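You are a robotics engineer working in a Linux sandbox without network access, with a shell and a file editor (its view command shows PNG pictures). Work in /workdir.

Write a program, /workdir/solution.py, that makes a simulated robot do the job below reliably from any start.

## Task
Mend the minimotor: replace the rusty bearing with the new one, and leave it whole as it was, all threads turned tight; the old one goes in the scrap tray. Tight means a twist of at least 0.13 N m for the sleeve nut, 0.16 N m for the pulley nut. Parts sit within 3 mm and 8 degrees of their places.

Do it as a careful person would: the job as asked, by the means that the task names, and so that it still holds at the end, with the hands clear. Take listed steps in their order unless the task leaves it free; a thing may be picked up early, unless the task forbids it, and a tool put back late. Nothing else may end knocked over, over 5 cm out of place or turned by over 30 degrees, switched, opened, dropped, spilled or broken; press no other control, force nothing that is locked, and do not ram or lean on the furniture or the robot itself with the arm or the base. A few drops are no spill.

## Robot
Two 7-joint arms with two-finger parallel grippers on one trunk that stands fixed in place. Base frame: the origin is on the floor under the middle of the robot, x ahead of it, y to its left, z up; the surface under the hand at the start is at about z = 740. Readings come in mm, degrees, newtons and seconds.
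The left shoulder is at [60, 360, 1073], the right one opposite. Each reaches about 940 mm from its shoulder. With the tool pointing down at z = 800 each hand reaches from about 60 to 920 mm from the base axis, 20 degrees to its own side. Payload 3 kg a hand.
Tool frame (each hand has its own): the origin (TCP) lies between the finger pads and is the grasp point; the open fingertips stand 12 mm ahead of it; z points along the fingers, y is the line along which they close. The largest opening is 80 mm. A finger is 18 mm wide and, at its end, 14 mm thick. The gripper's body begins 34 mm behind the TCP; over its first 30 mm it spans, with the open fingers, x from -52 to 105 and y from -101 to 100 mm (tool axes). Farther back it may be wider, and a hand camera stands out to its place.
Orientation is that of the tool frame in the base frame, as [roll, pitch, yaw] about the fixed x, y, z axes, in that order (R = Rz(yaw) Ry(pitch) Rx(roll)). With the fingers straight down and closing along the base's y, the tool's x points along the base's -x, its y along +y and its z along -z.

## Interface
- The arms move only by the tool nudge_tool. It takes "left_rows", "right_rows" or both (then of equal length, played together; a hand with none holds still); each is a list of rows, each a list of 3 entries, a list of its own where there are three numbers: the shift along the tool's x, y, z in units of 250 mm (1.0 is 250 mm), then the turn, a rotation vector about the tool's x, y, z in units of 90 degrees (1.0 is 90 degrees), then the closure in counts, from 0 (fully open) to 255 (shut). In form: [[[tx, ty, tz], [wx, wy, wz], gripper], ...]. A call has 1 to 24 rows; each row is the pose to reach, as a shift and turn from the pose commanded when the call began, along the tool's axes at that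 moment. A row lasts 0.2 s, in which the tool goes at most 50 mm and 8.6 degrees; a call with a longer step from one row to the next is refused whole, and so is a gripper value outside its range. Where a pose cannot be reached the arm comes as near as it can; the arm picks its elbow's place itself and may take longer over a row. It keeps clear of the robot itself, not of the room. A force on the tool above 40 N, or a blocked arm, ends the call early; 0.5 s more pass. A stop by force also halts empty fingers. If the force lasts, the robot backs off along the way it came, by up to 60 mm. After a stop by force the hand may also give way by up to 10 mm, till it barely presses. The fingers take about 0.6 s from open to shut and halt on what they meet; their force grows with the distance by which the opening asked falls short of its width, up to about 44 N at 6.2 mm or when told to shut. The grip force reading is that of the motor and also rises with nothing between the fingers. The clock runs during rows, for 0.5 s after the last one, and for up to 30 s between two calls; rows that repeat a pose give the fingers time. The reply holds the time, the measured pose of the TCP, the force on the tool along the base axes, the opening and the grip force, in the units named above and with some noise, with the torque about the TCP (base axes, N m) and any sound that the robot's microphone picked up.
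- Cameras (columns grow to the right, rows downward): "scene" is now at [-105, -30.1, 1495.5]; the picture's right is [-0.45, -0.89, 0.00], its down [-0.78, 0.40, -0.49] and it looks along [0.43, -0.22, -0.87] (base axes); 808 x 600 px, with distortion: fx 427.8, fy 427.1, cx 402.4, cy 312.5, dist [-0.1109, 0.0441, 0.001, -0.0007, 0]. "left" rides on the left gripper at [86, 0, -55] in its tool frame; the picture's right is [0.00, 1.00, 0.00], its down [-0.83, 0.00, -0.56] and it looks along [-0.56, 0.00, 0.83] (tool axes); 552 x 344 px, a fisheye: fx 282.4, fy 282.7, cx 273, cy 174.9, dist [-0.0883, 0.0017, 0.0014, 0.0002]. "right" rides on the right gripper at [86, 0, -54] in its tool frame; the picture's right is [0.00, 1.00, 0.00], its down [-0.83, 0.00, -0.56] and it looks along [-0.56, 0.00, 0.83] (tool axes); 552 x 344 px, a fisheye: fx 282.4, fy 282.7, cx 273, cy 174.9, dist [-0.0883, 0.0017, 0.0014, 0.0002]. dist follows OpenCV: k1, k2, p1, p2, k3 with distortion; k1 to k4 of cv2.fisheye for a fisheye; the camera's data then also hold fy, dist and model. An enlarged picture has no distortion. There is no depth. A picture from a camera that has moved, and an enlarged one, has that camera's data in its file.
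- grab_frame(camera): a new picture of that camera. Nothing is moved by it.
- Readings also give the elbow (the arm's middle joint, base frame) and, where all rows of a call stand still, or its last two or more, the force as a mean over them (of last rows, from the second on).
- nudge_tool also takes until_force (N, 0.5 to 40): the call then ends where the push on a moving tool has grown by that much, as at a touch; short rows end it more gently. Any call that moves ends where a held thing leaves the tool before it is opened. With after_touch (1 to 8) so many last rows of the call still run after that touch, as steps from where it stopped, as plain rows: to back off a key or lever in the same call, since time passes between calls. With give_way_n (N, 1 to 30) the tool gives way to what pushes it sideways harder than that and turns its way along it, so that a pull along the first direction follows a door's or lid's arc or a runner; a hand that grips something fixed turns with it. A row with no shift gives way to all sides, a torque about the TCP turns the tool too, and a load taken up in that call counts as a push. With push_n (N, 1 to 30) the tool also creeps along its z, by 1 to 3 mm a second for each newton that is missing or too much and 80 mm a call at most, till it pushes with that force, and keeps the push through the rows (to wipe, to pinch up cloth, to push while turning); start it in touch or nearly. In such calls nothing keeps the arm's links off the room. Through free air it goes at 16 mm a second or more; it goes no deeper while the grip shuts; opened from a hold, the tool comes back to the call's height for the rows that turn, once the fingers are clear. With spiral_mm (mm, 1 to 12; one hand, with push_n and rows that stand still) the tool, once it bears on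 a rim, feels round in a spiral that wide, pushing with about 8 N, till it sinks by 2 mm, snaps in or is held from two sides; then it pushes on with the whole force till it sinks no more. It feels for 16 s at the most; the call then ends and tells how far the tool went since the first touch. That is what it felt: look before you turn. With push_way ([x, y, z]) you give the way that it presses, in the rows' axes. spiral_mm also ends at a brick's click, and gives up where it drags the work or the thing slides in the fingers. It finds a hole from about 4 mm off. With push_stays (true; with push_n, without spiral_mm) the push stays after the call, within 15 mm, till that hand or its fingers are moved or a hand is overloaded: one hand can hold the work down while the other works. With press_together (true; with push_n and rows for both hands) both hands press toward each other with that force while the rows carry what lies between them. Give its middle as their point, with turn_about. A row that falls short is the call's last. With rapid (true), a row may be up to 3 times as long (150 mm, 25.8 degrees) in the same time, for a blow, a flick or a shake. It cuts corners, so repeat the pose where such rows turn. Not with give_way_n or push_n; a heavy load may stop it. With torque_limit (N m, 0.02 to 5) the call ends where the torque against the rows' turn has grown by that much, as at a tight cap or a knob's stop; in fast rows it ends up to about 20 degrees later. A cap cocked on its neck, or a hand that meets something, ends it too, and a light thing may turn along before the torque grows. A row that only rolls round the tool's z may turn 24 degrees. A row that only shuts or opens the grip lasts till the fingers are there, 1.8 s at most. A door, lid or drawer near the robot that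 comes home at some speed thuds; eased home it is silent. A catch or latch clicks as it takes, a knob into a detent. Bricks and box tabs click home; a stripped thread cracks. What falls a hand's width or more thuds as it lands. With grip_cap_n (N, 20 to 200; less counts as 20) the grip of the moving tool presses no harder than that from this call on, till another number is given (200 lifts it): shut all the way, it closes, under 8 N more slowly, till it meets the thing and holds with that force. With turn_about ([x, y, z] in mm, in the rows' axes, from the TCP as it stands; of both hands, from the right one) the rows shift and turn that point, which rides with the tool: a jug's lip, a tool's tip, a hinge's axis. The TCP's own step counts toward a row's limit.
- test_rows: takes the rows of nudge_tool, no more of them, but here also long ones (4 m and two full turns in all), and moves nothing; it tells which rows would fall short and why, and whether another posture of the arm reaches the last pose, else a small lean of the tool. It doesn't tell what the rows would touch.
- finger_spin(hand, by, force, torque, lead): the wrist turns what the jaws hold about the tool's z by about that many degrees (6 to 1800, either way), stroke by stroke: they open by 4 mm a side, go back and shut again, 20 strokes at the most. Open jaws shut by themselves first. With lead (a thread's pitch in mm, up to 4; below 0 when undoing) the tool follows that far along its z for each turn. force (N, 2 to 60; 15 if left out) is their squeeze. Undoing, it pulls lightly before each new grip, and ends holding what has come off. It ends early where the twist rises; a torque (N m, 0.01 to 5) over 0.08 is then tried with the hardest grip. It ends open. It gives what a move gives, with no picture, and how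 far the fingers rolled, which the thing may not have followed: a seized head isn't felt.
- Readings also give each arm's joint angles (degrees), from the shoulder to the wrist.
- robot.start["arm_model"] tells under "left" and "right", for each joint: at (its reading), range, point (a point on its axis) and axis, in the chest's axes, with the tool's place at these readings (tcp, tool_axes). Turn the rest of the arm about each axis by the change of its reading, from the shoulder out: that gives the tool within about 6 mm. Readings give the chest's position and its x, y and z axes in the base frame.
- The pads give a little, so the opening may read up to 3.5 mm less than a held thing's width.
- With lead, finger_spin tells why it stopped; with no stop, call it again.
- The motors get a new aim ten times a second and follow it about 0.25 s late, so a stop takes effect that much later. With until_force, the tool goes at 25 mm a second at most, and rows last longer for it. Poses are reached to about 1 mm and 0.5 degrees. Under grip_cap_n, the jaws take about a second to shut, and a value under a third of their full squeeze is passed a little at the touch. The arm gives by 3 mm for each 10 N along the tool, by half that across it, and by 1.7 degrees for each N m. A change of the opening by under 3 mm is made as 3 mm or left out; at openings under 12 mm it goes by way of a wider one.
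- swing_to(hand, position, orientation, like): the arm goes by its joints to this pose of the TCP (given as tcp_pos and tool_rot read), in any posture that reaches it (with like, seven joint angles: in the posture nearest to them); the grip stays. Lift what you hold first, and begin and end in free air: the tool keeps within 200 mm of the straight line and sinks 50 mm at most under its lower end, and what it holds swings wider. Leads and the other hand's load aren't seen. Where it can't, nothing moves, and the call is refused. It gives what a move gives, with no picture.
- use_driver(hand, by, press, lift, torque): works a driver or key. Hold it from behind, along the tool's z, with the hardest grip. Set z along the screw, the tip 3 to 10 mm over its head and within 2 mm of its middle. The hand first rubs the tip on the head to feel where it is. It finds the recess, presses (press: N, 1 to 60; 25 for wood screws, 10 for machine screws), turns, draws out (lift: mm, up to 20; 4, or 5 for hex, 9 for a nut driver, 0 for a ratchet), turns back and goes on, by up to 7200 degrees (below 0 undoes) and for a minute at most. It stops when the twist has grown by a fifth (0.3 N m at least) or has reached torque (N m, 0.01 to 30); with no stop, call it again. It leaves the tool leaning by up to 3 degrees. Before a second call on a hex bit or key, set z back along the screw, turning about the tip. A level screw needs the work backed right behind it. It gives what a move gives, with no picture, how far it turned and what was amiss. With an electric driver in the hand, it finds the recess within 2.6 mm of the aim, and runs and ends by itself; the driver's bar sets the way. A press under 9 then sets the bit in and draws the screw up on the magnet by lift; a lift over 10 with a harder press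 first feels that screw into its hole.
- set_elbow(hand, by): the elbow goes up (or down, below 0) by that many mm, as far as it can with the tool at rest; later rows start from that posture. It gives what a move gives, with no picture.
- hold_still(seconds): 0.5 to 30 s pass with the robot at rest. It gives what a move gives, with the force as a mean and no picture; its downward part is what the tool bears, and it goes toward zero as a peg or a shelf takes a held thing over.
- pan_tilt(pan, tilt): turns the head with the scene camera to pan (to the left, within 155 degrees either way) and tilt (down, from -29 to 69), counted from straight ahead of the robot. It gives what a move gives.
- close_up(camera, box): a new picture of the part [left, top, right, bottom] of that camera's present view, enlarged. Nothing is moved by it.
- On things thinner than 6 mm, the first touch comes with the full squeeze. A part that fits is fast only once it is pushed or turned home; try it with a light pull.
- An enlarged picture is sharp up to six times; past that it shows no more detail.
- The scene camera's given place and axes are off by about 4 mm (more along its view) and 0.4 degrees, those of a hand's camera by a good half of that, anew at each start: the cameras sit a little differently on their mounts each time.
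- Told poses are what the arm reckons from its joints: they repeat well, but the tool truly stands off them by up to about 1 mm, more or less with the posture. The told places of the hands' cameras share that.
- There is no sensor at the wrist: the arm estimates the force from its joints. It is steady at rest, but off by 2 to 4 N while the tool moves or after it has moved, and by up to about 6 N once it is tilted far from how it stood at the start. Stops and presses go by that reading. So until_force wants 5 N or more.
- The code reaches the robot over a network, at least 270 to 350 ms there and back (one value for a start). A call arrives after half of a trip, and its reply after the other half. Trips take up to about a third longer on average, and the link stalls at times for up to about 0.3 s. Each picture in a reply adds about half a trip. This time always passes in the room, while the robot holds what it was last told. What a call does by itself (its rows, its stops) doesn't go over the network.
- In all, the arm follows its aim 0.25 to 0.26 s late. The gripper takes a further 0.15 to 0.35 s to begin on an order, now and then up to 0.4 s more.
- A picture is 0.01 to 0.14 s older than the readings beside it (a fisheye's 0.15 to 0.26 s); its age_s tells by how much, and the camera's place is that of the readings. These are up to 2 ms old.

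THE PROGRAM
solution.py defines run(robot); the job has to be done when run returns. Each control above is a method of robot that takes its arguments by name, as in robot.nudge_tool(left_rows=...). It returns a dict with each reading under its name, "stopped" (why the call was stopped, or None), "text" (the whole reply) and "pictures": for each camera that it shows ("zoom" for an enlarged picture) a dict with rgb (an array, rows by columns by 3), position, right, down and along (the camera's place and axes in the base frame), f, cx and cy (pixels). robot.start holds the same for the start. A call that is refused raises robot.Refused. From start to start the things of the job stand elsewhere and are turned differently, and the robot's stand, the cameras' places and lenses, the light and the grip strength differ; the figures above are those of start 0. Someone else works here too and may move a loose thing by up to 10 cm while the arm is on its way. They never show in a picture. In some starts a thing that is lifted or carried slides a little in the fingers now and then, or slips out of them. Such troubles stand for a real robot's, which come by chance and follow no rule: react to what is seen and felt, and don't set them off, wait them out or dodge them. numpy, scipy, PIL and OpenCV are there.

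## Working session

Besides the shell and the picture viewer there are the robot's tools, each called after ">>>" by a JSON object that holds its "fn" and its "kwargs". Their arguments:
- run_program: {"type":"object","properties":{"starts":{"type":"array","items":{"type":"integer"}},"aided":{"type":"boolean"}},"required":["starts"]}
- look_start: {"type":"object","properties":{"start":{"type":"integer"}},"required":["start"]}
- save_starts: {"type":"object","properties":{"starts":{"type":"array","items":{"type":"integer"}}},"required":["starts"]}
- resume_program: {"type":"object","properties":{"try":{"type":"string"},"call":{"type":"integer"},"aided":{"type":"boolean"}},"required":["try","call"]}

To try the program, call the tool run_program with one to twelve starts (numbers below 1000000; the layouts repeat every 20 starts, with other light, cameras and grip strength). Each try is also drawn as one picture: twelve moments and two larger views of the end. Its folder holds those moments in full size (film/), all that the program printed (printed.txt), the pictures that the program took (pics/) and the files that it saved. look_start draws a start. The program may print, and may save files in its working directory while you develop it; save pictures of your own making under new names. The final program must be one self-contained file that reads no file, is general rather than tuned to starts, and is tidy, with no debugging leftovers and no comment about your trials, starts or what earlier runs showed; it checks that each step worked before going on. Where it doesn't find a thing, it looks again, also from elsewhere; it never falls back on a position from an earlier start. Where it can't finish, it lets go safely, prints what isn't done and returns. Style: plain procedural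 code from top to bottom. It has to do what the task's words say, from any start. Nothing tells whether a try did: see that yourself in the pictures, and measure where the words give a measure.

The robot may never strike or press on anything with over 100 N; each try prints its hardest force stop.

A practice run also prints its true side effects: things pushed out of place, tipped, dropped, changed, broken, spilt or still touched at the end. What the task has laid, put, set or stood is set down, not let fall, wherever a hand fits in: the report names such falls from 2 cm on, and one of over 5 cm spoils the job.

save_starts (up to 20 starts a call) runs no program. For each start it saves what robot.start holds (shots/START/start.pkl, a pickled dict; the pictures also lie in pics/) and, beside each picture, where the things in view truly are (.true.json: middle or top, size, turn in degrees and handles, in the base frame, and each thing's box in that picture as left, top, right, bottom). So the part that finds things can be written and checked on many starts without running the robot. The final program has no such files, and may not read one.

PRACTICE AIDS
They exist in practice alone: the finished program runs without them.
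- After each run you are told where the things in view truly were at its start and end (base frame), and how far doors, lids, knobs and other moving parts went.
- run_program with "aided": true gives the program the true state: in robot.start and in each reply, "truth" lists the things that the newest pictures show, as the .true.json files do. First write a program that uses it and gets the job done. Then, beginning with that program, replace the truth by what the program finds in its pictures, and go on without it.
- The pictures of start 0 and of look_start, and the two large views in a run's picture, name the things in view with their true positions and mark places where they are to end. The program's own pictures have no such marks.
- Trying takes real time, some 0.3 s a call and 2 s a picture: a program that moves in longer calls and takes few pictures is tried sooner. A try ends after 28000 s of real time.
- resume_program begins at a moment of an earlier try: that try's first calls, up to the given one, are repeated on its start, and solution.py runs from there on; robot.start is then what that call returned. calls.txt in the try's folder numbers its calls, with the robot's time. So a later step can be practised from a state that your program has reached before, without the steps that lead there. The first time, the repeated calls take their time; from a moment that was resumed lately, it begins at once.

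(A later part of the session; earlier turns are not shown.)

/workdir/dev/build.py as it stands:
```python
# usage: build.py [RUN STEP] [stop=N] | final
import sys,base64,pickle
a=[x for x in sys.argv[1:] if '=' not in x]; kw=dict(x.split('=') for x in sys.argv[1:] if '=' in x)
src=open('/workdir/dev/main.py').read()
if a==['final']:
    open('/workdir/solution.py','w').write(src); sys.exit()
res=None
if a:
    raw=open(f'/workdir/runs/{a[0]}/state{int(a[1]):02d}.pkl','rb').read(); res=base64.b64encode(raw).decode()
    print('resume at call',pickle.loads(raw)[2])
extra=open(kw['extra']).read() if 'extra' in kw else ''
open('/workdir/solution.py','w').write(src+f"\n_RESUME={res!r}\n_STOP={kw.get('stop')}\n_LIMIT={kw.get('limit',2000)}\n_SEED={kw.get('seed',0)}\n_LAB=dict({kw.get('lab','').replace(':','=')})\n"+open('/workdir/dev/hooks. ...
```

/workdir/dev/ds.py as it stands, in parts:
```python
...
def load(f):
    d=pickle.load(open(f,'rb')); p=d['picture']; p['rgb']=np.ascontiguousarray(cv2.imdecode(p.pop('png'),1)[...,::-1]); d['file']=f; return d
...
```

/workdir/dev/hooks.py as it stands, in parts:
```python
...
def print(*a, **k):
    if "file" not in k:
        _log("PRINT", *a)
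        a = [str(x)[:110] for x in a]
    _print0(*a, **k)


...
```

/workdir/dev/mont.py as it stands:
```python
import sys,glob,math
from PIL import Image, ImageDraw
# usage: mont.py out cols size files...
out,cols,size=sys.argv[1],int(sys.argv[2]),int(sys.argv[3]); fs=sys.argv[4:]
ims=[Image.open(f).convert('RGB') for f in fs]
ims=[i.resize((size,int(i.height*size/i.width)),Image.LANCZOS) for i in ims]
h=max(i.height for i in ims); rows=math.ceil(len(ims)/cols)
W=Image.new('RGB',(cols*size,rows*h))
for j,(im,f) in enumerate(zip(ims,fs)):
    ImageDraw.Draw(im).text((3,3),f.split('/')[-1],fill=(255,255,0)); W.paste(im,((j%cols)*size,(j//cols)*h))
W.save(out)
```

```bash
cd /workdir && ls runs/043_start86/pics | grep png | tr '\n' ' ' | cut -c1-1500; echo; grep close_up runs/043_start86/calls.txt | awk '{printf "%s@%s ", $1, $2}'
```

```text
000_left.png 000_right.png 000_scene.png 002_scene.png 006_zoom.png 008_zoom.png 011_zoom.png 013_zoom.png 016_zoom.png 018_zoom.png 021_zoom.png 023_zoom.png 025_zoom.png 030_zoom.png 032_zoom.png 035_zoom.png 037_zoom.png 040_zoom.png 043_zoom.png 046_zoom.png 048_zoom.png 050_zoom.png 056_zoom.png 084_zoom.png 090_zoom.png 097_zoom.png 103_zoom.png 115_zoom.png 122_zoom.png 128_zoom.png 140_zoom.png 147_zoom.png 152_zoom.png 176_zoom.png 183_zoom.png 189_zoom.png 194_zoom.png 216_zoom.png 223_zoom.png 229_zoom.png 234_zoom.png 246_zoom.png 253_zoom.png 258_zoom.png 261_zoom.png 274_right.png 281_right.png 283_zoom.png 291_zoom.png 297_zoom.png 300_zoom.png 305_zoom.png 314_zoom.png 316_zoom.png 323_zoom.png 329_zoom.png 334_zoom.png 342_zoom.png 344_zoom.png 351_zoom.png 357_zoom.png 367_zoom.png 372_zoom.png 376_zoom.png 379_zoom.png 384_zoom.png 469_zoom.png 483_zoom.png 486_zoom.png 489_zoom.png 494_zoom.png 510_zoom.png 518_zoom.png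 523_zoom.png 533_zoom.png 534_zoom.png 535_zoom.png 537_zoom.png 576_zoom.png 581_zoom.png 590_zoom.png 591_zoom.png 592_zoom.png 594_zoom.png 633_zoom.png 639_zoom.png 648_zoom.png 649_zoom.png 651_zoom.png 657_zoom.png 663_zoom.png 671_zoom.png 672_zoom.png 674_zoom.png 680_zoom.png 686_zoom.png 694_zoom.png 695_zoom.png 697_zoom.png 752_zoom.png 

5@8.8 7@12.8 9@16.1 11@19.5 13@22.8 15@26.1 17@29.6 19@32.4 21@34.5 24@43.0 26@47.1 28@50.5 30@53.8 32@57.1 35@61.6 37@65.1 39@67.9 41@70.0 45@77.4 64@152.0 69@160.1 75@168.2 80@175.7 91@194.3 97@202.8 102@211.3 113@229.7 119@238.1 124@246.2 143@330.9 149@339.4 155@347.8 159@354.4 178@441.9 184@450.6 190@458.6 195@467.6 206@486.3 212@494.6 217@505.8 220@509.1 241@537.1 249@545.8 254@552.1 257@559.1 262@570.1 270@585.1 272@587.2 279@601.8 284@613.3 289@619.5 297@634.2 299@636.8 305@650.5 311@659.9 321@674.5 326@680.8 329@685.6 332@689.9 337@699.7 420@758.8 434@774.7 437@780.5 440@784.4 445@795.4 460@817.3 468@826.2 473@834.7 482@851.2 483@851.7 484@852.4 486@854.1 523@959.4 528@966.4 537@982.7 538@983.2 539@983.8 541@985.5 578@1091.5 584@1099.9 592@1115.5 593@1116.0 595@1117.8 601@1129.0 607@1138.2 615@1154.2 616@1154.7 618@1156.5 623@1165.5 629@1173.6 637@1189.5 638@1190.0 640@1191.8 693@1310.7 
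```

```bash
cd /workdir && P=runs/043_start86/pics; python3 dev/mont.py view/a.png 5 256 $P/223_zoom.png $P/229_zoom.png $P/376_zoom.png $P/379_zoom.png $P/384_zoom.png $P/469_zoom.png $P/483_zoom.png $P/486_zoom.png $P/489_zoom.png $P/494_zoom.png $P/510_zoom.png $P/518_zoom.png $P/523_zoom.png $P/533_zoom.png $P/537_zoom.png; sed -n 318,425p runs/043_start86/calls.txt | awk '{printf "%s:%s:%s ", $1, $2, substr($4,1,4)}'
```

```text
318:670.9:nudg 319:672.3:nudg 320:674.3:nudg 321:674.5:clos 322:675.1:test 323:677.1:nudg 324:679.1:nudg 325:680.5:nudg 326:680.8:clos 327:683.2:test 328:685.4:nudg 329:685.6:clos 330:687.8:test 331:689.6:nudg 332:689.9:clos 333:692.2:test 334:695.0:nudg 335:697.4:nudg 336:699.4:nudg 337:699.7:clos 338:701.4:nudg 339:704.1:nudg 340:705.8:nudg 341:707.5:nudg 342:709.0:nudg 343:710.1:test 344:710.7:test 345:711.2:test 346:711.7:test 347:712.1:test 348:712.6:test 349:713.1:test 350:713.8:test 351:714.3:test 352:715.0:test 353:715.6:test 354:716.1:test 355:716.6:test 356:717.2:test 357:717.6:test 358:718.1:test 359:718.5:test 360:719.0:test 361:719.7:test 362:720.1:test 363:720.6:test 364:721.0:test 365:721.5:test 366:722.0:test 367:722.4:test 368:723.0:test 369:723.7:test 370:724.5:test 371:724.9:test 372:725.5:test 373:726.3:test 374:726.9:test 375:727.3:test 376:727.9:test 377:728.5:test 378:729.1:test 379:729.6:test 380:730.1:test 381:730.8:test 382:731.2:test 383:731.8:test 384:732.2:test 385:732.7:test 386:733.4:test 387:734.0:test 388:734.4:test 389:734.9:test 390:735.4:test 391:735.7:test 392:736.2:test 393:736.8:test 394:737.2:test 395:737.7:test 396:738.4:test 397:739.0:test 398:739.4:test 399:739.9:test 400:740.4:test 401:740.9:test 402:741.3:test 403:741.8:test 404:742.3:test 405:742.8:test 406:743.3:test 407:743.8:test 408:744.4:test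 409:744.9:test 410:745.4:test 411:746.2:test 412:746.6:test 413:747.1:test 414:747.7:test 415:748.2:test 416:748.6:test 417:751.6:nudg 418:755.5:nudg 419:758.5:nudg 420:758.8:clos 421:759.9:test 422:760.2:test 423:760.6:test 424:761.0:test 425:761.3:test 
```

View /workdir/view/a.png

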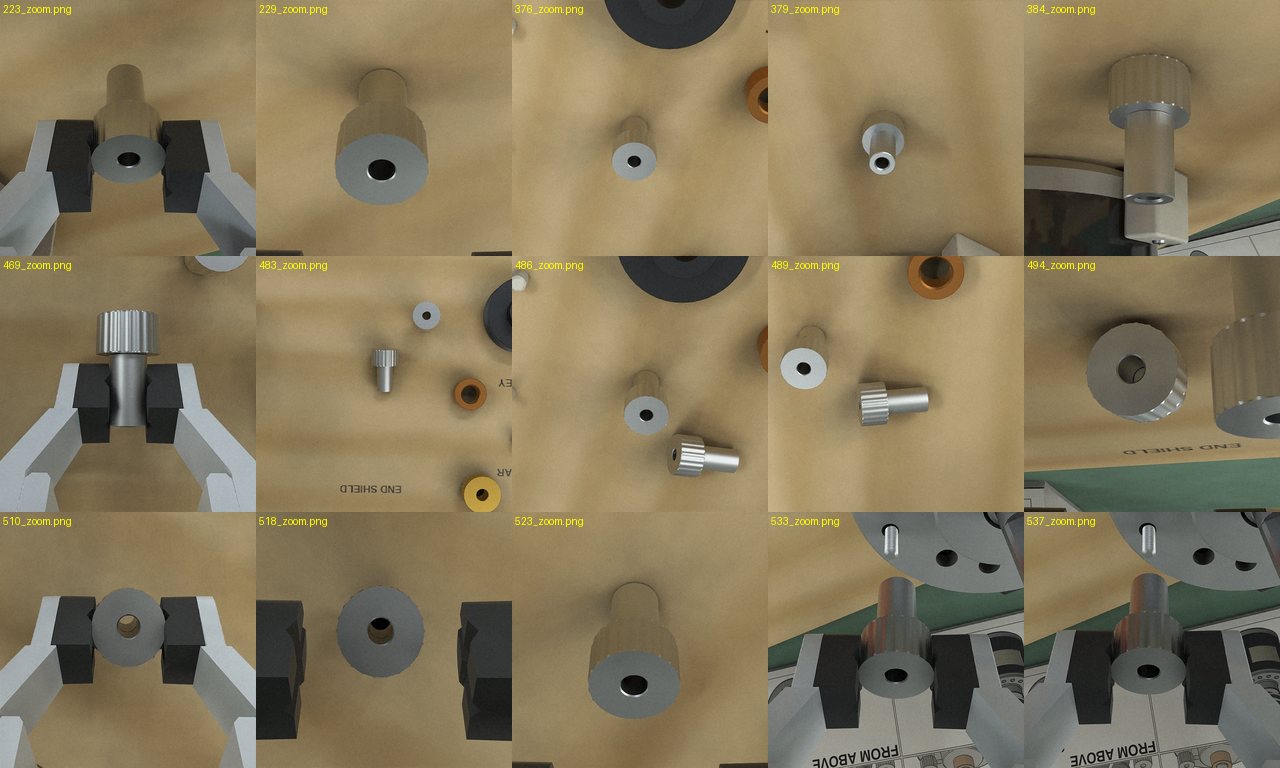

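```bash
cd /workdir && P=runs/043_start86/pics; python3 dev/mont.py view/a.png 4 320 $P/351_zoom.png $P/357_zoom.png $P/367_zoom.png $P/372_zoom.png;  sed -n 300,322p runs/043_start86/calls.txt | awk '{printf "%s:%s:%s ", $1, $2, substr($4,1,4)}'; for n in 229 357 367 372 379; do python3 -c "
import json;d=json.load(open('$P/${n}_zoom.json'));print($n,[round(x) for x in d['position']],[round(x,2) for x in d['along']])"; done
```

```text
300:639.0:nudg 301:643.8:nudg 302:647.2:nudg 303:648.6:nudg 304:650.2:nudg 305:650.5:clos 306:651.2:test 307:652.6:nudg 308:654.0:nudg 309:657.6:nudg 310:659.6:nudg 311:659.9:clos 312:661.3:nudg 313:664.1:nudg 314:665.5:nudg 315:666.9:nudg 316:668.5:nudg 317:668.9:test 318:670.9:nudg 319:672.3:nudg 320:674.3:nudg 321:674.5:clos 322:675.1:test 229 [450, 333, 884] [0.46, -0.27, -0.84]
357 [447, 333, 881] [0.49, -0.28, -0.83]
367 [462, 351, 882] [0.39, -0.4, -0.83]
372 [521, 291, 1080] [0.01, 0.0, -1.0]
379 [624, 423, 1049] [-0.12, -0.46, -0.88]
```

View /workdir/view/a.png

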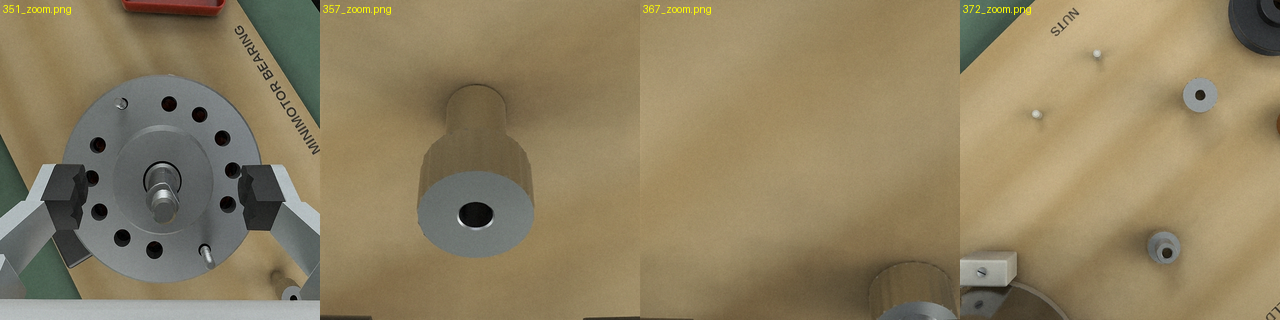

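```bash
cd /workdir && python3 dev/build.py extra=dev/x_drop.py lab=nut:0.7,pulley:0.7,collar:0.6,sleeve:0.9,bearing:1,shield:0.6,pocket:0.0,flip:0.15 seed=11 limit=2200 && python3 -c "import ast;ast.parse(open('solution.py').read())"
```

```text
(no output)
```

>>> {"fn": "run_program", "kwargs": {"starts": [219,220,221,222,223,224,225,226,227,228,229,230], "aided": true}}

```text
start 219: the program ran to its end; ended at 1701 s after 861 calls; force stops 0; side effects: rebuild worn was dropped, not set down; picture: runs/044_start219/film.png
truly, at the start (base frame, mm): end shield middle [455.0, -5.0, 871.0], turned -90.0 degrees; drive pulley middle [455.0, -5.0, 911.0], turned -90.0 degrees; new bearing middle [335.0, -192.0, 763.0], turned 120.0 degrees; sleeve nut middle [455.0, 40.0, 885.0], turned -90.0 degrees; sleeve nut middle [455.0, -50.0, 885.0], turned -90.0 degrees; pulley nut middle [455.0, -5.0, 931.0], turned -90.0 degrees; rebuild scrap top [476.0, -144.0, 761.0], turned -179.0 degrees; minimotor body middle [467.0, -5.0, 846.0], turned -90.0 degrees; minimotor leaflet middle [703.0, -164.0, 873.0], turned -91.0 degrees
truly, at the end (base frame, mm): end shield middle [455.0, -4.0, 871.0], turned -87.0 degrees; shaft collar middle [484.0, 42.0, 881.0], turned 135.0 degrees; drive pulley middle [419.0, 275.0, 769.0], turned -90.0 degrees; new bearing middle [455.0, -4.0, 871.0], turned 112.0 degrees; sleeve nut middle [453.0, 41.0, 890.0], turned 163.0 degrees; sleeve nut middle [457.0, -49.0, 885.0], turned 10.0 degrees; pulley nut middle [554.0, 246.0, 764.0], turned 135.0 degrees; rusty bearing middle [471.0, -144.0, 767.0], turned -44.0 degrees; rebuild scrap top [476.0, -144.0, 761.0], turned -179.0 degrees; crumpled work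 shirt middle [679.0, 482.0, 786.0], its own corners (two of the hem, then the upper outer ends) [[636.0, 383.0, 742.0], [655.0, 415.0, 741.0], [719.0, 385.0, 771.0], [705.0, 386.0, 744.0]], the middle of its top edge [700.0, 540.0, 819.0], 13% lying open; shop towel middle [696.0, -533.0, 756.0], its own corners [[722.0, -554.0, 741.0], [756.0, -466.0, 772.0], [716.0, -425.0, 741.0], [597.0, -639.0, 741.0]], 27% lying open
FAIL collar the collar isn't to be found
FAIL left sleeve nut the left sleeve nut doesn't come off its thread
Stopped: the left sleeve nut doesn't come off its thread. Not done: put back the left slee
calls 861 clock 1700.8

start 220: the program ran to its end; ended at 1692 s after 878 calls; force stops 0; side effects: rebuild worn was dropped, not set down; picture: runs/044_start220/film.png
truly, at the start (base frame, mm): end shield middle [455.0, -5.0, 871.0], turned -90.0 degrees; drive pulley middle [455.0, -5.0, 911.0], turned -90.0 degrees; new bearing middle [338.0, -190.0, 763.0], turned 171.0 degrees; sleeve nut middle [455.0, 40.0, 885.0], turned -90.0 degrees; sleeve nut middle [455.0, -50.0, 885.0], turned -90.0 degrees; pulley nut middle [455.0, -5.0, 931.0], turned -90.0 degrees; rebuild scrap top [450.0, -260.0, 761.0], turned -90.0 degrees; minimotor leaflet middle [742.0, -200.0, 873.0], turned -96.0 degrees; scrap tray middle [450.0, -260.0, 768.0], turned -90.0 degrees
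truly, at the end (base frame, mm): end shield middle [456.0, -5.0, 871.0], turned -90.0 degrees; shaft collar middle [456.0, -5.0, 893.0], turned -90.0 degrees; drive pulley middle [456.0, -5.0, 911.0], turned -90.0 degrees; new bearing middle [456.0, -5.0, 871.0], turned -176.0 degrees; sleeve nut middle [456.0, 40.0, 885.0], turned 11.0 degrees; sleeve nut middle [456.0, -50.0, 885.0], turned 59.0 degrees; pulley nut middle [456.0, -5.0, 931.0], turned 134.0 degrees; rusty bearing middle [451.0, -251.0, 767.0], turned 123.0 degrees; rebuild scrap top [451.0, -259.0, 761.0], turned -90.0 degrees; crumpled work shirt middle [679.0, 482.0, 786.0], its own corners (two of the hem, then the upper outer ends) [[636.0, 384.0, 742.0], [654.0, 415.0, 741.0], [718.0, 385.0, 771.0], [704.0, 386.0, 744.0]], the middle of its top edge [700.0, 540.0, 819.0], 13% lying open; shop towel middle [696.0, -532.0, 756.0], its own corners [[722.0, -554.0, 741.0], [756.0, -465.0, 772.0], [716.0, -425.0, 741.0], [598.0, -639.0, 741.0]], 27% lying open; scrap tray middle [451.0, -259.0, 768.0], turned -90.0 degrees; minimotor leaflet middle [742.0, -200.0, 873.0], turned -96.0 degrees
calls 878 clock 1691.5

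start 221: the program ran to its end; ended at 2124 s after 1066 calls; force stops 0; side effects: none; picture: runs/044_start221/film.png
truly, at the start (base frame, mm): end shield middle [505.0, 45.0, 871.0], turned -90.0 degrees; drive pulley middle [505.0, 45.0, 911.0], turned -90.0 degrees; new bearing middle [430.0, -131.0, 763.0], turned 150.0 degrees; sleeve nut middle [505.0, 90.0, 885.0], turned -90.0 degrees; sleeve nut middle [505.0, 0.0, 885.0], turned -90.0 degrees; pulley nut middle [505.0, 45.0, 931.0], turned -90.0 degrees; rebuild scrap top [538.0, -117.0, 761.0], turned -175.0 degrees
truly, at the end (base frame, mm): end shield middle [504.0, 44.0, 871.0], turned -88.0 degrees; shaft collar middle [505.0, 44.0, 893.0], turned -98.0 degrees; drive pulley middle [505.0, 44.0, 911.0], turned -88.0 degrees; new bearing middle [505.0, 44.0, 871.0], turned 160.0 degrees; sleeve nut middle [503.0, 89.0, 885.0], turned 100.0 degrees; sleeve nut middle [507.0, -1.0, 885.0], turned 89.0 degrees; pulley nut middle [505.0, 44.0, 931.0], turned 154.0 degrees; rusty bearing middle [538.0, -119.0, 767.0], turned -33.0 degrees; rebuild scrap top [538.0, -117.0, 761.0], turned -175.0 degrees; crumpled work shirt middle [729.0, 532.0, 786.0], its own corners (two of the hem, then the upper outer ends) [[686.0, 434.0, 742.0], [704.0, 465.0, 741.0], [768.0, 435.0, 771.0], [754.0, 436.0, 744.0]], the middle of its top edge [750.0, 590.0, 819.0], 13% lying open; shop towel middle [746.0, -482.0, 756.0], its own corners [[772.0, -504.0, 741.0], [806.0, -415.0, 772.0], [766.0, -375.0, 741.0], [647.0, -589.0, 741.0]], 27% lying open
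calls 1066 clock 2123.6

start 222: the program ran to its end; ended at 1915 s after 906 calls; force stops 0; side effects: rebuild worn was dropped, not set down; picture: runs/044_start222/film.png
truly, at the start (base frame, mm): end shield middle [505.0, -5.0, 871.0], turned -90.0 degrees; drive pulley middle [505.0, -5.0, 911.0], turned -90.0 degrees; new bearing middle [416.0, -241.0, 763.0], turned 54.0 degrees; sleeve nut middle [505.0, 40.0, 885.0], turned -90.0 degrees; sleeve nut middle [505.0, -50.0, 885.0], turned -90.0 degrees; pulley nut middle [505.0, -5.0, 931.0], turned -90.0 degrees; rebuild scrap top [526.0, -187.0, 761.0], turned -178.0 degrees; minimotor body middle [517.0, -5.0, 846.0], turned -90.0 degrees; scrap tray middle [526.0, -187.0, 768.0], turned -178.0 degrees
truly, at the end (base frame, mm): end shield middle [505.0, -5.0, 871.0], turned -89.0 degrees; shaft collar middle [506.0, -6.0, 893.0], turned -167.0 degrees; drive pulley middle [505.0, -6.0, 911.0], turned -90.0 degrees; new bearing middle [505.0, -6.0, 871.0], turned -170.0 degrees; sleeve nut middle [505.0, 39.0, 885.0], turned -5.0 degrees; sleeve nut middle [506.0, -51.0, 885.0], turned -149.0 degrees; pulley nut middle [505.0, -6.0, 931.0], turned 135.0 degrees; rusty bearing middle [525.0, -185.0, 767.0], turned 125.0 degrees; rebuild scrap top [526.0, -187.0, 761.0], turned -178.0 degrees; crumpled work shirt middle [729.0, 482.0, 786.0], its own corners (two of the hem, then the upper outer ends) [[686.0, 384.0, 742.0], [704.0, 415.0, 741.0], [768.0, 385.0, 771.0], [754.0, 386.0, 744.0]], the middle of its top edge [750.0, 540.0, 819.0], 13% lying open; shop towel middle [746.0, -532.0, 756.0], its own corners [[772.0, -554.0, 741.0], [806.0, -465.0, 772.0], [766.0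, -425.0, 741.0], [648.0, -639.0, 741.0]], 27% lying open
calls 906 clock 1914.4

start 223: the program ran to its end; ended at 2139 s after 1130 calls; force stops 0; side effects: rebuild top on the floor; picture: runs/044_start223/film.png
truly, at the start (base frame, mm): end shield middle [455.0, 95.0, 871.0], turned -90.0 degrees; drive pulley middle [455.0, 95.0, 911.0], turned -90.0 degrees; new bearing middle [331.0, -99.0, 763.0], turned 125.0 degrees; sleeve nut middle [455.0, 140.0, 885.0], turned -90.0 degrees; sleeve nut middle [455.0, 50.0, 885.0], turned -90.0 degrees; pulley nut middle [455.0, 95.0, 931.0], turned -90.0 degrees; rebuild scrap top [448.0, -103.0, 761.0], turned -1.0 degrees; minimotor leaflet middle [749.0, -2.0, 873.0], turned -82.0 degrees; crumpled work shirt middle [678.0, 582.0, 786.0], its own corners (two of the hem, then the upper outer ends) [[636.0, 484.0, 742.0], [654.0, 515.0, 741.0], [718.0, 485.0, 771.0], [704.0, 486.0, 744.0]], the middle of its top edge [700.0, 640.0, 819.0], 13% lying open
truly, at the end (base frame, mm): end shield middle [456.0, 95.0, 871.0], turned -89.0 degrees; shaft collar middle [456.0, 95.0, 893.0], turned -89.0 degrees; drive pulley middle [456.0, 95.0, 911.0], turned -89.0 degrees; new bearing middle [456.0, 95.0, 871.0], turned 154.0 degrees; sleeve nut middle [456.0, 140.0, 885.0], turned -3.0 degrees; sleeve nut middle [456.0, 50.0, 885.0], turned 157.0 degrees; pulley nut middle [968.0, 2008.0, 7.0], turned 171.0 degrees; rusty bearing middle [446.0, -100.0, 767.0], turned 121.0 degrees; rebuild scrap top [449.0, -103.0, 761.0], turned -1.0 degrees; crumpled work shirt middle [678.0, 582.0, 786.0], its own corners (two of the hem, then the upper outer ends) [[636.0, 484.0, 742.0],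 [654.0, 515.0, 741.0], [718.0, 485.0, 771.0], [704.0, 486.0, 744.0]], the middle of its top edge [700.0, 640.0, 819.0], 13% lying open; shop towel middle [696.0, -432.0, 756.0], its own corners [[722.0, -454.0, 741.0], [756.0, -365.0, 772.0], [716.0, -325.0, 741.0], [597.0, -539.0, 741.0]], 27% lying open
FAIL pulley nut the pulley nut isn't to be found
FAIL pulley nut the pulley nut isn't to be found
Stopped: the pulley nut isn't to be found. Not done: put back the pulley nut.
calls 1130 clock 2139.2

start 224: the program ran to its end; ended at 2093 s after 1059 calls; force stops 0; side effects: rebuild worn was dropped, not set down; rebuild shield was dropped, not set down; rebuild bearing was dropped, not set down; rebuild pulley was dropped, not set down; rebuild top was dropped, not set down; picture: runs/044_start224/film.png
truly, at the start (base frame, mm): end shield middle [455.0, 195.0, 871.0], turned -90.0 degrees; drive pulley middle [455.0, 195.0, 911.0], turned -90.0 degrees; new bearing middle [498.0, 68.0, 763.0], turned -71.0 degrees; sleeve nut middle [455.0, 240.0, 885.0], turned -90.0 degrees; sleeve nut middle [455.0, 150.0, 885.0], turned -90.0 degrees; pulley nut middle [455.0, 195.0, 931.0], turned -90.0 degrees; rebuild scrap top [450.0, -60.0, 761.0], turned -90.0 degrees; minimotor leaflet middle [762.0, 31.0, 873.0], turned -84.0 degrees; minimotor body middle [467.0, 195.0, 846.0], turned -90.0 degrees; scrap tray middle [450.0, -60.0, 768.0], turned -90.0 degrees
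truly, at the end (base frame, mm): end shield middle [455.0, 194.0, 871.0], turned -90.0 degrees; drive pulley middle [455.0, 194.0, 911.0], turned -90.0 degrees; new bearing middle [455.0, 194.0, 871.0], turned -87.0 degrees; sleeve nut middle [455.0, 239.0, 885.0], turned 3.0 degrees; sleeve nut middle [454.0, 149.0, 885.0], turned 124.0 degrees; pulley nut middle [455.0, 194.0, 931.0], turned -148.0 degrees; rusty bearing middle [452.0, -60.0, 767.0], turned 68.0 degrees; rebuild scrap top [450.0, -60.0, 761.0], turned -90.0 degrees; crumpled work shirt middle [679.0, 682.0, 786.0], its own corners (two of the hem, then the upper outer ends) [[636.0, 583.0, 742.0], [655.0, 615.0, 741.0], [719.0, 585.0, 771.0], [705.0, 586.0, 744.0]], the middle of its top edge [700.0, 740.0, 819.0], 13% lying open; shop towel middle [696.0, -333.0, 756.0], its own corners [[722.0, -354.0, 741.0], [756.0, -266.0, 772.0], [716.0, -225.0, 741.0], [597.0, -439.0, 741.0]], 27% lying open; scrap tray middle [450.0, -60.0, 768.0], turned -90.0 degrees
calls 1059 clock 2092.9

start 225: the program ran to its end; ended at 1843 s after 1049 calls; force stops 0; side effects: rebuild worn was dropped, not set down; rebuild pulley was dropped, not set down; rebuild shield was dropped, not set down; rebuild top was dropped, not set down; picture: runs/044_start225/film.png
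truly, at the start (base frame, mm): end shield middle [555.0, 95.0, 871.0], turned -90.0 degrees; drive pulley middle [555.0, 95.0, 911.0], turned -90.0 degrees; new bearing middle [444.0, -114.0, 763.0], turned -145.0 degrees; sleeve nut middle [555.0, 140.0, 885.0], turned -90.0 degrees; sleeve nut middle [555.0, 50.0, 885.0], turned -90.0 degrees; pulley nut middle [555.0, 95.0, 931.0], turned -90.0 degrees; rebuild scrap top [563.0, -103.0, 761.0], turned -179.0 degrees; scrap tray middle [563.0, -103.0, 768.0], turned -179.0 degrees; minimotor body middle [567.0, 95.0, 846.0], turned -90.0 degrees
truly, at the end (base frame, mm): end shield middle [555.0, 96.0, 871.0], turned -89.0 degrees; shaft collar middle [555.0, 96.0, 893.0], turned -84.0 degrees; drive pulley middle [555.0, 96.0, 911.0], turned -91.0 degrees; new bearing middle [555.0, 96.0, 871.0], turned -179.0 degrees; sleeve nut middle [554.0, 141.0, 885.0], turned 125.0 degrees; sleeve nut middle [555.0, 51.0, 885.0], turned 120.0 degrees; pulley nut middle [555.0, 96.0, 931.0], turned 153.0 degrees; rusty bearing middle [561.0, -99.0, 767.0], turned -118.0 degrees; rebuild scrap top [563.0, -103.0, 761.0], turned -179.0 degrees; crumpled work shirt middle [779.0, 582.0, 786.0], its own corners (two of the hem, then the upper outer ends) [[736.0, 483.0, 742.0], [755.0, 515.0, 741.0], [819.0, 485.0, 771.0], [805.0, 486.0, 744.0]], the middle of its top edge [800.0, 640.0, 819.0], 13% lying open; shop towel middle [796.0, -433.0, 756.0], its own corners [[822.0, -454.0, 741.0], [856.0, -366.0, 772.0], [816.0, -325.0, 741.0], [697.0, -539.0, 741.0]], 27% lying open
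calls 1049 clock 1843.1

start 226: the program ran to its end; ended at 915 s after 445 calls; force stops 0; side effects: rebuild worn was dropped, not set down; picture: runs/044_start226/film.png
truly, at the start (base frame, mm): end shield middle [555.0, 145.0, 871.0], turned -90.0 degrees; drive pulley middle [555.0, 145.0, 911.0], turned -90.0 degrees; new bearing middle [564.0, 16.0, 763.0], turned -102.0 degrees; sleeve nut middle [555.0, 190.0, 885.0], turned -90.0 degrees; sleeve nut middle [555.0, 100.0, 885.0], turned -90.0 degrees; pulley nut middle [555.0, 145.0, 931.0], turned -90.0 degrees; rebuild scrap top [444.0, -21.0, 761.0], turned -33.0 degrees; minimotor leaflet middle [835.0, -28.0, 873.0], turned -100.0 degrees; minimotor body middle [567.0, 145.0, 846.0], turned -90.0 degrees
truly, at the end (base frame, mm): end shield middle [610.0, 295.0, 773.0], turned -90.0 degrees; shaft collar middle [581.0, 387.0, 763.0], turned -89.0 degrees; drive pulley middle [520.0, 426.0, 769.0], turned -90.0 degrees; new bearing middle [555.0, 146.0, 872.0], turned -83.0 degrees; sleeve nut middle [525.0, 351.0, 773.0], turned 46.0 degrees; sleeve nut middle [519.0, 290.0, 773.0], turned 38.0 degrees; pulley nut middle [655.0, 396.0, 764.0], turned 135.0 degrees; rusty bearing middle [446.0, -22.0, 767.0], turned -65.0 degrees; rebuild scrap top [444.0, -20.0, 761.0], turned -33.0 degrees; crumpled work shirt middle [778.0, 632.0, 786.0], its own corners (two of the hem, then the upper outer ends) [[736.0, 534.0, 742.0], [754.0, 565.0, 741.0], [818.0, 535.0, 771.0], [804.0, 536.0, 744.0]], the middle of its top edge [800.0, 690.0, 819.0], 13% lying open; shop towel middle [796.0, -382.0, 756.0], its own corners [[822.0, -404.0, 741.0], [856.0, -315.0, 772.0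], [816.0, -275.0, 741.0], [697.0, -489.0, 741.0]], 27% lying open
Stopped: row 1 steps farther than a row can; nothing moved. Not done: press on the new bea
calls 445 clock 914.7

start 227: the program ran to its end; ended at 1585 s after 787 calls; force stops 0; side effects: none; picture: runs/044_start227/film.png
truly, at the start (base frame, mm): end shield middle [455.0, 145.0, 871.0], turned -90.0 degrees; drive pulley middle [455.0, 145.0, 911.0], turned -90.0 degrees; new bearing middle [430.0, -5.0, 763.0], turned 45.0 degrees; sleeve nut middle [455.0, 190.0, 885.0], turned -90.0 degrees; sleeve nut middle [455.0, 100.0, 885.0], turned -90.0 degrees; pulley nut middle [455.0, 145.0, 931.0], turned -90.0 degrees; rebuild scrap top [450.0, -110.0, 761.0], turned -90.0 degrees; minimotor body middle [467.0, 145.0, 846.0], turned -90.0 degrees; bearing kit board middle [445.0, 145.0, 763.0], turned -90.0 degrees; minimotor leaflet middle [743.0, 28.0, 873.0], turned -97.0 degrees
truly, at the end (base frame, mm): end shield middle [454.0, 144.0, 871.0], turned -90.0 degrees; shaft collar middle [454.0, 145.0, 893.0], turned -85.0 degrees; drive pulley middle [454.0, 144.0, 911.0], turned -92.0 degrees; new bearing middle [454.0, 145.0, 871.0], turned 134.0 degrees; sleeve nut middle [454.0, 190.0, 885.0], turned -24.0 degrees; sleeve nut middle [454.0, 100.0, 885.0], turned -114.0 degrees; pulley nut middle [454.0, 145.0, 931.0], turned 134.0 degrees; rusty bearing middle [445.0, -113.0, 767.0], turned 105.0 degrees; rebuild scrap top [450.0, -110.0, 761.0], turned -90.0 degrees; crumpled work shirt middle [679.0, 632.0, 786.0], its own corners (two of the hem, then the upper outer ends) [[636.0, 533.0, 742.0], [655.0, 565.0, 741.0], [719.0, 535.0, 771.0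], [705.0, 536.0, 744.0]], the middle of its top edge [700.0, 690.0, 819.0], 13% lying open; shop towel middle [696.0, -383.0, 756.0], its own corners [[722.0, -404.0, 741.0], [756.0, -316.0, 772.0], [716.0, -275.0, 741.0], [597.0, -489.0, 741.0]], 27% lying open; scrap tray middle [450.0, -110.0, 768.0], turned -90.0 degrees
calls 787 clock 1585.3

start 228: the program ran to its end; ended at 615 s after 294 calls; force stops 2, the hardest at 40 N; side effects: none; picture: runs/044_start228/film.png
truly, at the start (base frame, mm): end shield middle [455.0, -5.0, 871.0], turned -90.0 degrees; drive pulley middle [455.0, -5.0, 911.0], turned -90.0 degrees; new bearing middle [335.0, -152.0, 763.0], turned 48.0 degrees; sleeve nut middle [455.0, 40.0, 885.0], turned -90.0 degrees; sleeve nut middle [455.0, -50.0, 885.0], turned -90.0 degrees; pulley nut middle [455.0, -5.0, 931.0], turned -90.0 degrees; rebuild scrap top [509.0, -148.0, 761.0], turned 21.0 degrees; minimotor body middle [467.0, -5.0, 846.0], turned -90.0 degrees; scrap tray middle [509.0, -148.0, 768.0], turned 21.0 degrees; minimotor leaflet middle [753.0, -177.0, 873.0], turned -89.0 degrees
truly, at the end (base frame, mm): end shield middle [455.0, -6.0, 871.0], turned -90.0 degrees; shaft collar middle [480.0, 236.0, 763.0], turned -90.0 degrees; drive pulley middle [431.0, 204.0, 769.0], turned -89.0 degrees; new bearing middle [335.0, -152.0, 763.0], turned 48.0 degrees; sleeve nut middle [424.0, 200.0, 797.0], turned 28.0 degrees; sleeve nut middle [455.0, -51.0, 885.0], turned -90.0 degrees; pulley nut middle [556.0, 245.0, 764.0], turned 135.0 degrees; rebuild scrap top [509.0, -148.0, 761.0], turned 21.0 degrees; crumpled work shirt middle [679.0, 482.0, 786.0], its own corners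 (two of the hem, then the upper outer ends) [[636.0, 384.0, 742.0], [654.0, 415.0, 741.0], [718.0, 385.0, 771.0], [704.0, 386.0, 744.0]], the middle of its top edge [700.0, 540.0, 819.0], 13% lying open; shop towel middle [696.0, -532.0, 756.0], its own corners [[722.0, -554.0, 741.0], [756.0, -465.0, 772.0], [716.0, -425.0, 741.0], [598.0, -639.0, 741.0]], 27% lying open
FAIL left sleeve nut the left hand was stopped on its way
Stopped: the left hand was stopped on its way. Not done: take off the left sleeve nut, tak
calls 294 clock 614.7

start 229: the program ran to its end; ended at 2176 s after 1110 calls; force stops 1, the hardest at 40 N; side effects: none; picture: runs/044_start229/film.png
truly, at the start (base frame, mm): end shield middle [505.0, 195.0, 871.0], turned -90.0 degrees; drive pulley middle [505.0, 195.0, 911.0], turned -90.0 degrees; new bearing middle [411.0, 71.0, 763.0], turned 95.0 degrees; sleeve nut middle [505.0, 240.0, 885.0], turned -90.0 degrees; sleeve nut middle [505.0, 150.0, 885.0], turned -90.0 degrees; pulley nut middle [505.0, 195.0, 931.0], turned -90.0 degrees; rebuild scrap top [500.0, -60.0, 761.0], turned -90.0 degrees; minimotor leaflet middle [785.0, 29.0, 873.0], turned -84.0 degrees; scrap tray middle [500.0, -60.0, 768.0], turned -90.0 degrees; minimotor body middle [517.0, 195.0, 846.0], turned -90.0 degrees
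truly, at the end (base frame, mm): end shield middle [505.0, 194.0, 871.0], turned -91.0 degrees; shaft collar middle [505.0, 194.0, 893.0], turned -92.0 degrees; drive pulley middle [505.0, 194.0, 911.0], turned -91.0 degrees; new bearing middle [505.0, 194.0, 871.0], turned 123.0 degrees; sleeve nut middle [505.0, 239.0, 885.0], turned 6.0 degrees; sleeve nut middle [505.0, 149.0, 885.0], turned -19.0 degrees; pulley nut middle [505.0, 194.0, 931.0], turned 134.0 degrees; rusty bearing middle [498.0, -59.0, 767.0], turned -137.0 degrees; rebuild scrap top [500.0, -60.0, 761.0], turned -90.0 degrees; crumpled work shirt middle [729.0, 682.0, 786.0], its own corners (two of the hem, then the upper outer ends) [[686.0, 583.0, 742.0], [705.0, 615.0, 741.0], [769.0, 585.0, 771.0], [755.0, 586.0, 744.0]], the middle of its top edge [750.0, 740.0, 819.0], 13% lying open; shop towel middle [746.0, -333.0, 756.0], its own corners [[772.0, -354.0, 741.0], [806.0, -266.0, 772.0], [766.0, -225.0, 741.0], [647.0, -439.0, 741.0]], 27% lying open; scrap tray middle [500.0, -60.0, 768.0], turned -90.0 degrees
calls 1110 clock 2175.5

start 230: the program ran to its end; ended at 1706 s after 875 calls; force stops 0; side effects: rebuild shield was dropped, not set down; rebuild pulley was dropped, not set down; rebuild top was dropped, not set down; rebuild bearing was dropped, not set down; picture: runs/044_start230/film.png
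truly, at the start (base frame, mm): end shield middle [455.0, 195.0, 871.0], turned -90.0 degrees; drive pulley middle [455.0, 195.0, 911.0], turned -90.0 degrees; new bearing middle [473.0, 41.0, 763.0], turned 45.0 degrees; sleeve nut middle [455.0, 240.0, 885.0], turned -90.0 degrees; sleeve nut middle [455.0, 150.0, 885.0], turned -90.0 degrees; pulley nut middle [455.0, 195.0, 931.0], turned -90.0 degrees; rebuild scrap top [450.0, -60.0, 761.0], turned -90.0 degrees; minimotor leaflet middle [763.0, 97.0, 873.0], turned -101.0 degrees
truly, at the end (base frame, mm): end shield middle [454.0, 195.0, 871.0], turned -90.0 degrees; shaft collar middle [454.0, 195.0, 893.0], turned -66.0 degrees; drive pulley middle [454.0, 195.0, 911.0], turned -90.0 degrees; new bearing middle [454.0, 195.0, 871.0], turned 29.0 degrees; sleeve nut middle [454.0, 240.0, 885.0], turned -3.0 degrees; sleeve nut middle [454.0, 150.0, 885.0], turned 119.0 degrees; pulley nut middle [454.0, 195.0, 931.0], turned 153.0 degrees; rusty bearing middle [449.0, -57.0, 767.0], turned -103.0 degrees; rebuild scrap top [450.0, -60.0, 761.0], turned -90.0 degrees; crumpled work shirt middle [679.0, 682.0, 786.0], its own corners (two of the hem, then the upper outer ends) [[636.0, 583.0, 742.0], [655.0, 615.0, 741.0], [719.0, 585.0, 771.0], [705.0, 586.0, 744.0]], the middle of its top edge [700.0, 740.0, 819.0], 13% lying open; shop towel middle [696.0, -333.0, 756.0], its own corners [[722.0, -354.0, 741.0], [756.0, -266.0, 772.0], [716.0, -225.0, 741.0], [597.0, -439.0, 741.0]], 27% lying open; scrap tray middle [450.0, -60.0, 768.0], turned -90.0 degrees
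calls 875 clock 1705.7
```

```bash
cd /workdir; for s in 219 220 221 222 224 225 227 229 230; do echo "== $s: $(grep -h 'FORCED DROP' runs/044_start$s/log.txt | sed -E 's/^([0-9]+) ([0-9.]+) FORCED DROP (.*) at .*/\3@\1/' | tr '\n' ';')"; done; echo; tail -22 runs/044_start226/log.txt | cut -c1-220
```

```text
== 219:   67  162.9       FORCED DROP pulley nut at [ 99.59 250.26  30.93]; 132  268.4       FORCED DROP collar at [  2.4   18.57 205.35]; 282  532.4       FORCED DROP left sleeve nut at [-10.3   98.39 222.03]; 363  715.1       FORCED DROP right sleeve nut at [-36.02 145.27  70.66]; 419  806.2       FORCED DROP end shield at [ 54.95 150.56 104.58]; 467  895.9     FORCED DROP rusty bearing at [  15.8  -139.04  204.55]; 533  991.8     FORCED DROP new bearing at [-119.25 -186.28   88.51]; 578 1074.3     FORCED DROP end shield at [ 54.91 149.49 102.64]; 621 1163.8     FORCED DROP right sleeve nut at [-35.03 145.59 223.24]; 704 1340.0     FORCED DROP left sleeve nut at [ -0.26  45.38 182.02];
== 220:   89  188.0       FORCED DROP pulley at [ -6.44  56.48 214.56]; 203  367.2       FORCED DROP collar at [  9.82  91.67 204.53]; 299  567.5       FORCED DROP left sleeve nut at [-13.18 115.97 221.69]; 356  709.4       FORCED DROP right sleeve nut at [-24.42  88.   222.47]; 452  857.9     FORCED DROP rusty bearing at [  -3.99 -207.87  204.39]; 513  961.3     FORCED DROP new bearing at [-116.71 -184.99  203.91]; 559 1048.7     FORCED DROP end shield at [ 56.07 150.45 199.2 ]; 602 1132.9     FORCED DROP right sleeve nut at [-35.28 145.6  184.56]; 688 1311.5     FORCED DROP left sleeve nut at [-29.48 204.92 107.28]; 764 1474.4     FORCED DROP collar at [ 14.65 129.75 208.08];
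== 221:   66  162.1       FORCED DROP pulley nut at [100.13 250.21  30.73]; 110  237.4       FORCED DROP pulley at [-34.75 279.92 120.13]; 153  307.5       FORCED DROP collar at [ 21.05 203.04 204.29]; 210  452.7       FORCED DROP left sleeve nut at [ -0.27  44.34 204.23]; 296  682.0       FORCED DROP right sleeve nut at [-35.29 145.08  69.74]; 357  780.5       FORCED DROP end shield at [ 54.72 149.69 218.3 ]; 406  875.9     FORCED DROP rusty bearing at [ -0.29  -0.44 185.96]; 487  977.7     FORCED DROP new bearing at [ -74.73 -174.98  203.4 ]; 598 1196.3     FORCED DROP right sleeve nut at [-23.8   87.74 222.71]; 820 1629.2     FORCED DROP left sleeve nut at [-11.68  99.11 222.48]; 946 1876.3     FORCED DROP collar at [ -0.37  -0.82 200.65];
== 222:   89  200.1       FORCED DROP pulley at [-35.19 279.94 214.66]; 167  385.0       FORCED DROP left sleeve nut at [-30.51 205.03 222.5 ]; 222  525.2       FORCED DROP right sleeve nut at [-28.57 107.11 222.07]; 377  784.4     FORCED DROP rusty bearing at [  18.34 -161.93  204.52]; 454  911.0     FORCED DROP new bearing at [ -61.94 -163.46  206.51]; 542 1091.1     FORCED DROP end shield at [ 40.44 112.69 220.44]; 667 1387.0     FORCED DROP right sleeve nut at [-35.51 144.85 222.24]; 801 1701.1     FORCED DROP collar at [  3.99  36.33 211.48];
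== 224:   65  158.0       FORCED DROP pulley nut at [ 22.06  53.53 204.37]; 148  307.5       FORCED DROP pulley at [-34.35 280.02 120.28]; 227  491.5       FORCED DROP left sleeve nut at [-22.82 169.22 222.81]; 285  641.7       FORCED DROP right sleeve nut at [-34.98 145.33 164.73]; 331  715.7       FORCED DROP end shield at [  7.12  18.72 219.46]; 415  900.4     FORCED DROP rusty bearing at [  -7.68 -222.05  203.9 ]; 489  997.0     FORCED DROP new bearing at [  42.69 -125.17  204.19]; 535 1084.4     FORCED DROP end shield at [ 55.76 150.41 219.1 ]; 580 1181.4     FORCED DROP right sleeve nut at [  0.8  -45.16 179.5 ]; 746 1588.9     FORCED DROP collar at [ 25.04 240.56 146.91]; 789 1663.2     FORCED DROP pulley at [-12.46  92.9  220.16]; 990 1940.5     FORCED DROP pulley nut at [ 42.98 106.51 206.94];
== 225:   67  160.1       FORCED DROP pulley nut at [101.6  249.48  88.33]; 124  257.0       FORCED DROP pulley at [-34.01 280.38 196.29]; 204  437.7       FORCED DROP left sleeve nut at [-29.11 205.07 203.42]; 261  577.9       FORCED DROP right sleeve nut at [-34.67 145.4   70.21]; 332  690.4     FORCED DROP rusty bearing at [   6.03 -134.48  203.72]; 610  926.6     FORCED DROP new bearing at [ -87.86 -273.53   89.19]; 656 1011.5     FORCED DROP end shield at [ 55.95 149.99 219.58]; 701 1104.6     FORCED DROP right sleeve nut at [  0.6  -43.29 179.8 ]; 786 1294.3     FORCED DROP left sleeve nut at [  0.98  45.28 208.17]; 906 1547.9     FORCED DROP collar at [  0.34   1.27 213.  ]; 946 1617.2     FORCED DROP pulley at [-33.62 280.76 157.25]; 988 1691.3     FORCED DROP pulley nut at [101.01 249.93 183.65];
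== 227:   87  191.4       FORCED DROP pulley at [-30.26 242.5  214.86]; 131  264.1       FORCED DROP collar at [ 24.41 240.   204.24]; 202  428.0       FORCED DROP left sleeve nut at [ -6.9   80.13 222.47]; 285  612.3       FORCED DROP right sleeve nut at [-35.23 144.85 222.72]; 359  730.6       FORCED DROP end shield at [  0.02  -0.28 218.39]; 407  823.0     FORCED DROP rusty bearing at [  -9.93 -256.09   82.48]; 463  918.2     FORCED DROP new bearing at [ -22.98 -146.26  204.88]; 588 1180.6     FORCED DROP left sleeve nut at [-29.76 204.69 145.66]; 664 1348.5     FORCED DROP collar at [  5.64  54.63 210.77]; 727 1447.8     FORCED DROP pulley nut at [ 99.27 249.9  203.  ];
== 229:   66  161.7       FORCED DROP pulley nut at [100.75 250.1   50.22]; 109  231.1       FORCED DROP pulley at [ -2.05  17.83 215.24]; 220  468.8       FORCED DROP left sleeve nut at [-29.7  204.93 165.73]; 299  651.0       FORCED DROP end shield at [ 55.22 149.77 199.68]; 348  743.5     FORCED DROP rusty bearing at [  0.61 -75.07 203.31]; 440  886.0     FORCED DROP new bearing at [ -94.33 -122.48   69.25]; 699 1324.0     FORCED DROP end shield at [ 54.78 149.18 122.41]; 742 1413.1     FORCED DROP right sleeve nut at [-35.03 144.7  222.14]; 819 1582.6     FORCED DROP left sleeve nut at [-29.29 205.15  87.6 ]; 894 1749.0     FORCED DROP collar at [ 25.72 240.74  70.24]; 937 1822.0     FORCED DROP pulley at [ -2.07  17.56 222.17];
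== 230:   65  152.4       FORCED DROP pulley nut at [ 99.89 250.29 203.  ]; 121  244.5       FORCED DROP pulley at [-28.4  223.92 215.39]; 165  316.6       FORCED DROP collar at [  5.78  54.52 204.91]; 262  515.7       FORCED DROP left sleeve nut at [-30.14 204.79 184.08]; 319  656.2       FORCED DROP right sleeve nut at [-35.08 145.14 165.1 ]; 365  727.0       FORCED DROP end shield at [ 54.74 150.01 218.11]; 413  818.1     FORCED DROP rusty bearing at [  -3.92 -263.37   99.51]; 489  931.2       FORCED DROP new bearing at [ -14.24 -125.24  190.82]; 560 1062.5     FORCED DROP right sleeve nut at [ -0.1  -43.94 193.64]; 652 1274.3     FORCED DROP left sleeve nut at [-30.46 204.9  106.94]; 749 1470.4     FORCED DROP collar at [  1.47  18.47 211.97]; 793 1536.9     FORCED DROP pulley at [-35.38 279.94 214.62];

 437  896.8     SIGHTING s078 new bearing credit 0.07 pose [ 611.3   146.11  876.87 -179.3    71.67    0.25] middle [617.   146.13 878.76] cpu 4.1
 438  896.8     . test every row is in reach
 439  901.2     . r 3r  [572.5, 147.0, 986.7] [180.0, -6.0, -0.1] F [-0.3, -0.6, -0.2] M [0.05, -0.02, 0.0] w 80.0 g 0.0 j7 -115.9 J [12, 42, 45, 84, -36, 64, -116] E [295, -249, 1271]  
 440  901.2     view m079 slant 28 rel [  1.24   0.12 115.11] [('new bearing', [555.0, 146.0, 872.0], -83.0, 'tilt', 0)]
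 440  901.2     SIGHTING s079 new bearing credit 0.43 pose [555.47 146.41 867.09   0.     0.     0.  ] middle [555.47 146.41 873.09] cpu 5.7
 440  901.2   < search [555.47 146.41 867.09   0.     0.     0.  ]
 440  901.2   > take new bearing
 440  901.2     > go_over new bearing
 440  901.2       > choose_grip new bearing
 440  901.2       < choose_grip ([555.47 146.41 884.09 -59.94  42.  ],39)
 441  904.8       . r 1r  [572.5, 147.0, 986.5] [180.0, -5.9, -0.1] F [-0.3, -0.6, -0.4] M [0.04, -0.01, 0.01] w 49.9 g 0.0 j7 -115.9 J [12, 42, 45, 84, -36, 65, -116] E [295, -248, 1271]  
 442  908.9       . r 20r  [563.6, 145.2, 986.7] [-180.0, -22.7, -112.4] F [2.9, 0.0, -2.1] M [-0.14, 0.36, -0.18] w 49.9 g 0.0 j7 -18.6 J [44, 63, 13, 30, -18, 109, -19] E [277, -127, 1146]  
 442  908.9          text: right hand out of reach, approached as far as the arm can: row 15 (row 15: the arm is stretched; short by 1.0 mm and 4.0 degrees)
 443  908.9       REFUSED nudge_tool row 1 steps farther than a row can; nothing moved
 443  908.9     ! go_over Refused row 1 steps farther than a row can; nothing moved
 443  908.9   ! take Refused row 1 steps farther than a row can; nothing moved
 443  908.9 ! handle Refused row 1 steps farther than a row can; nothing moved
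 443  908.9 PRINT Stopped: row 1 steps farther than a row can; nothing moved. Not done: press on the new bearing, look at the new bearing, put back the end shield, put back the right sleeve nut, put back the left sleeve 
 443  908.9 > withdraw
 444  910.4   . l 2r  [559.6, 625.9, 1116.7] [-179.9, 0.0, 179.9] F [1.6, -1.1, 2.3] M [0.19, 0.16, 0.06] w 60.8 g 0.0 j7 -28.2 J [-22, 2, -6, 110, 0, 69, -28] E [140, 402, 1387]  
 445  914.7   . r 16r  [560.9, -334.4, 1117.1] [-179.9, 0.0, -179.8] F [0.6, 0.2, 0.1] M [-0.06, 0.26, -0.02] w 49.9 g 0.0 j7 4.0 J [12, -10, -8, 123, -2, 67, 4] E [88, -366, 1398]  
 445  914.7 END
```

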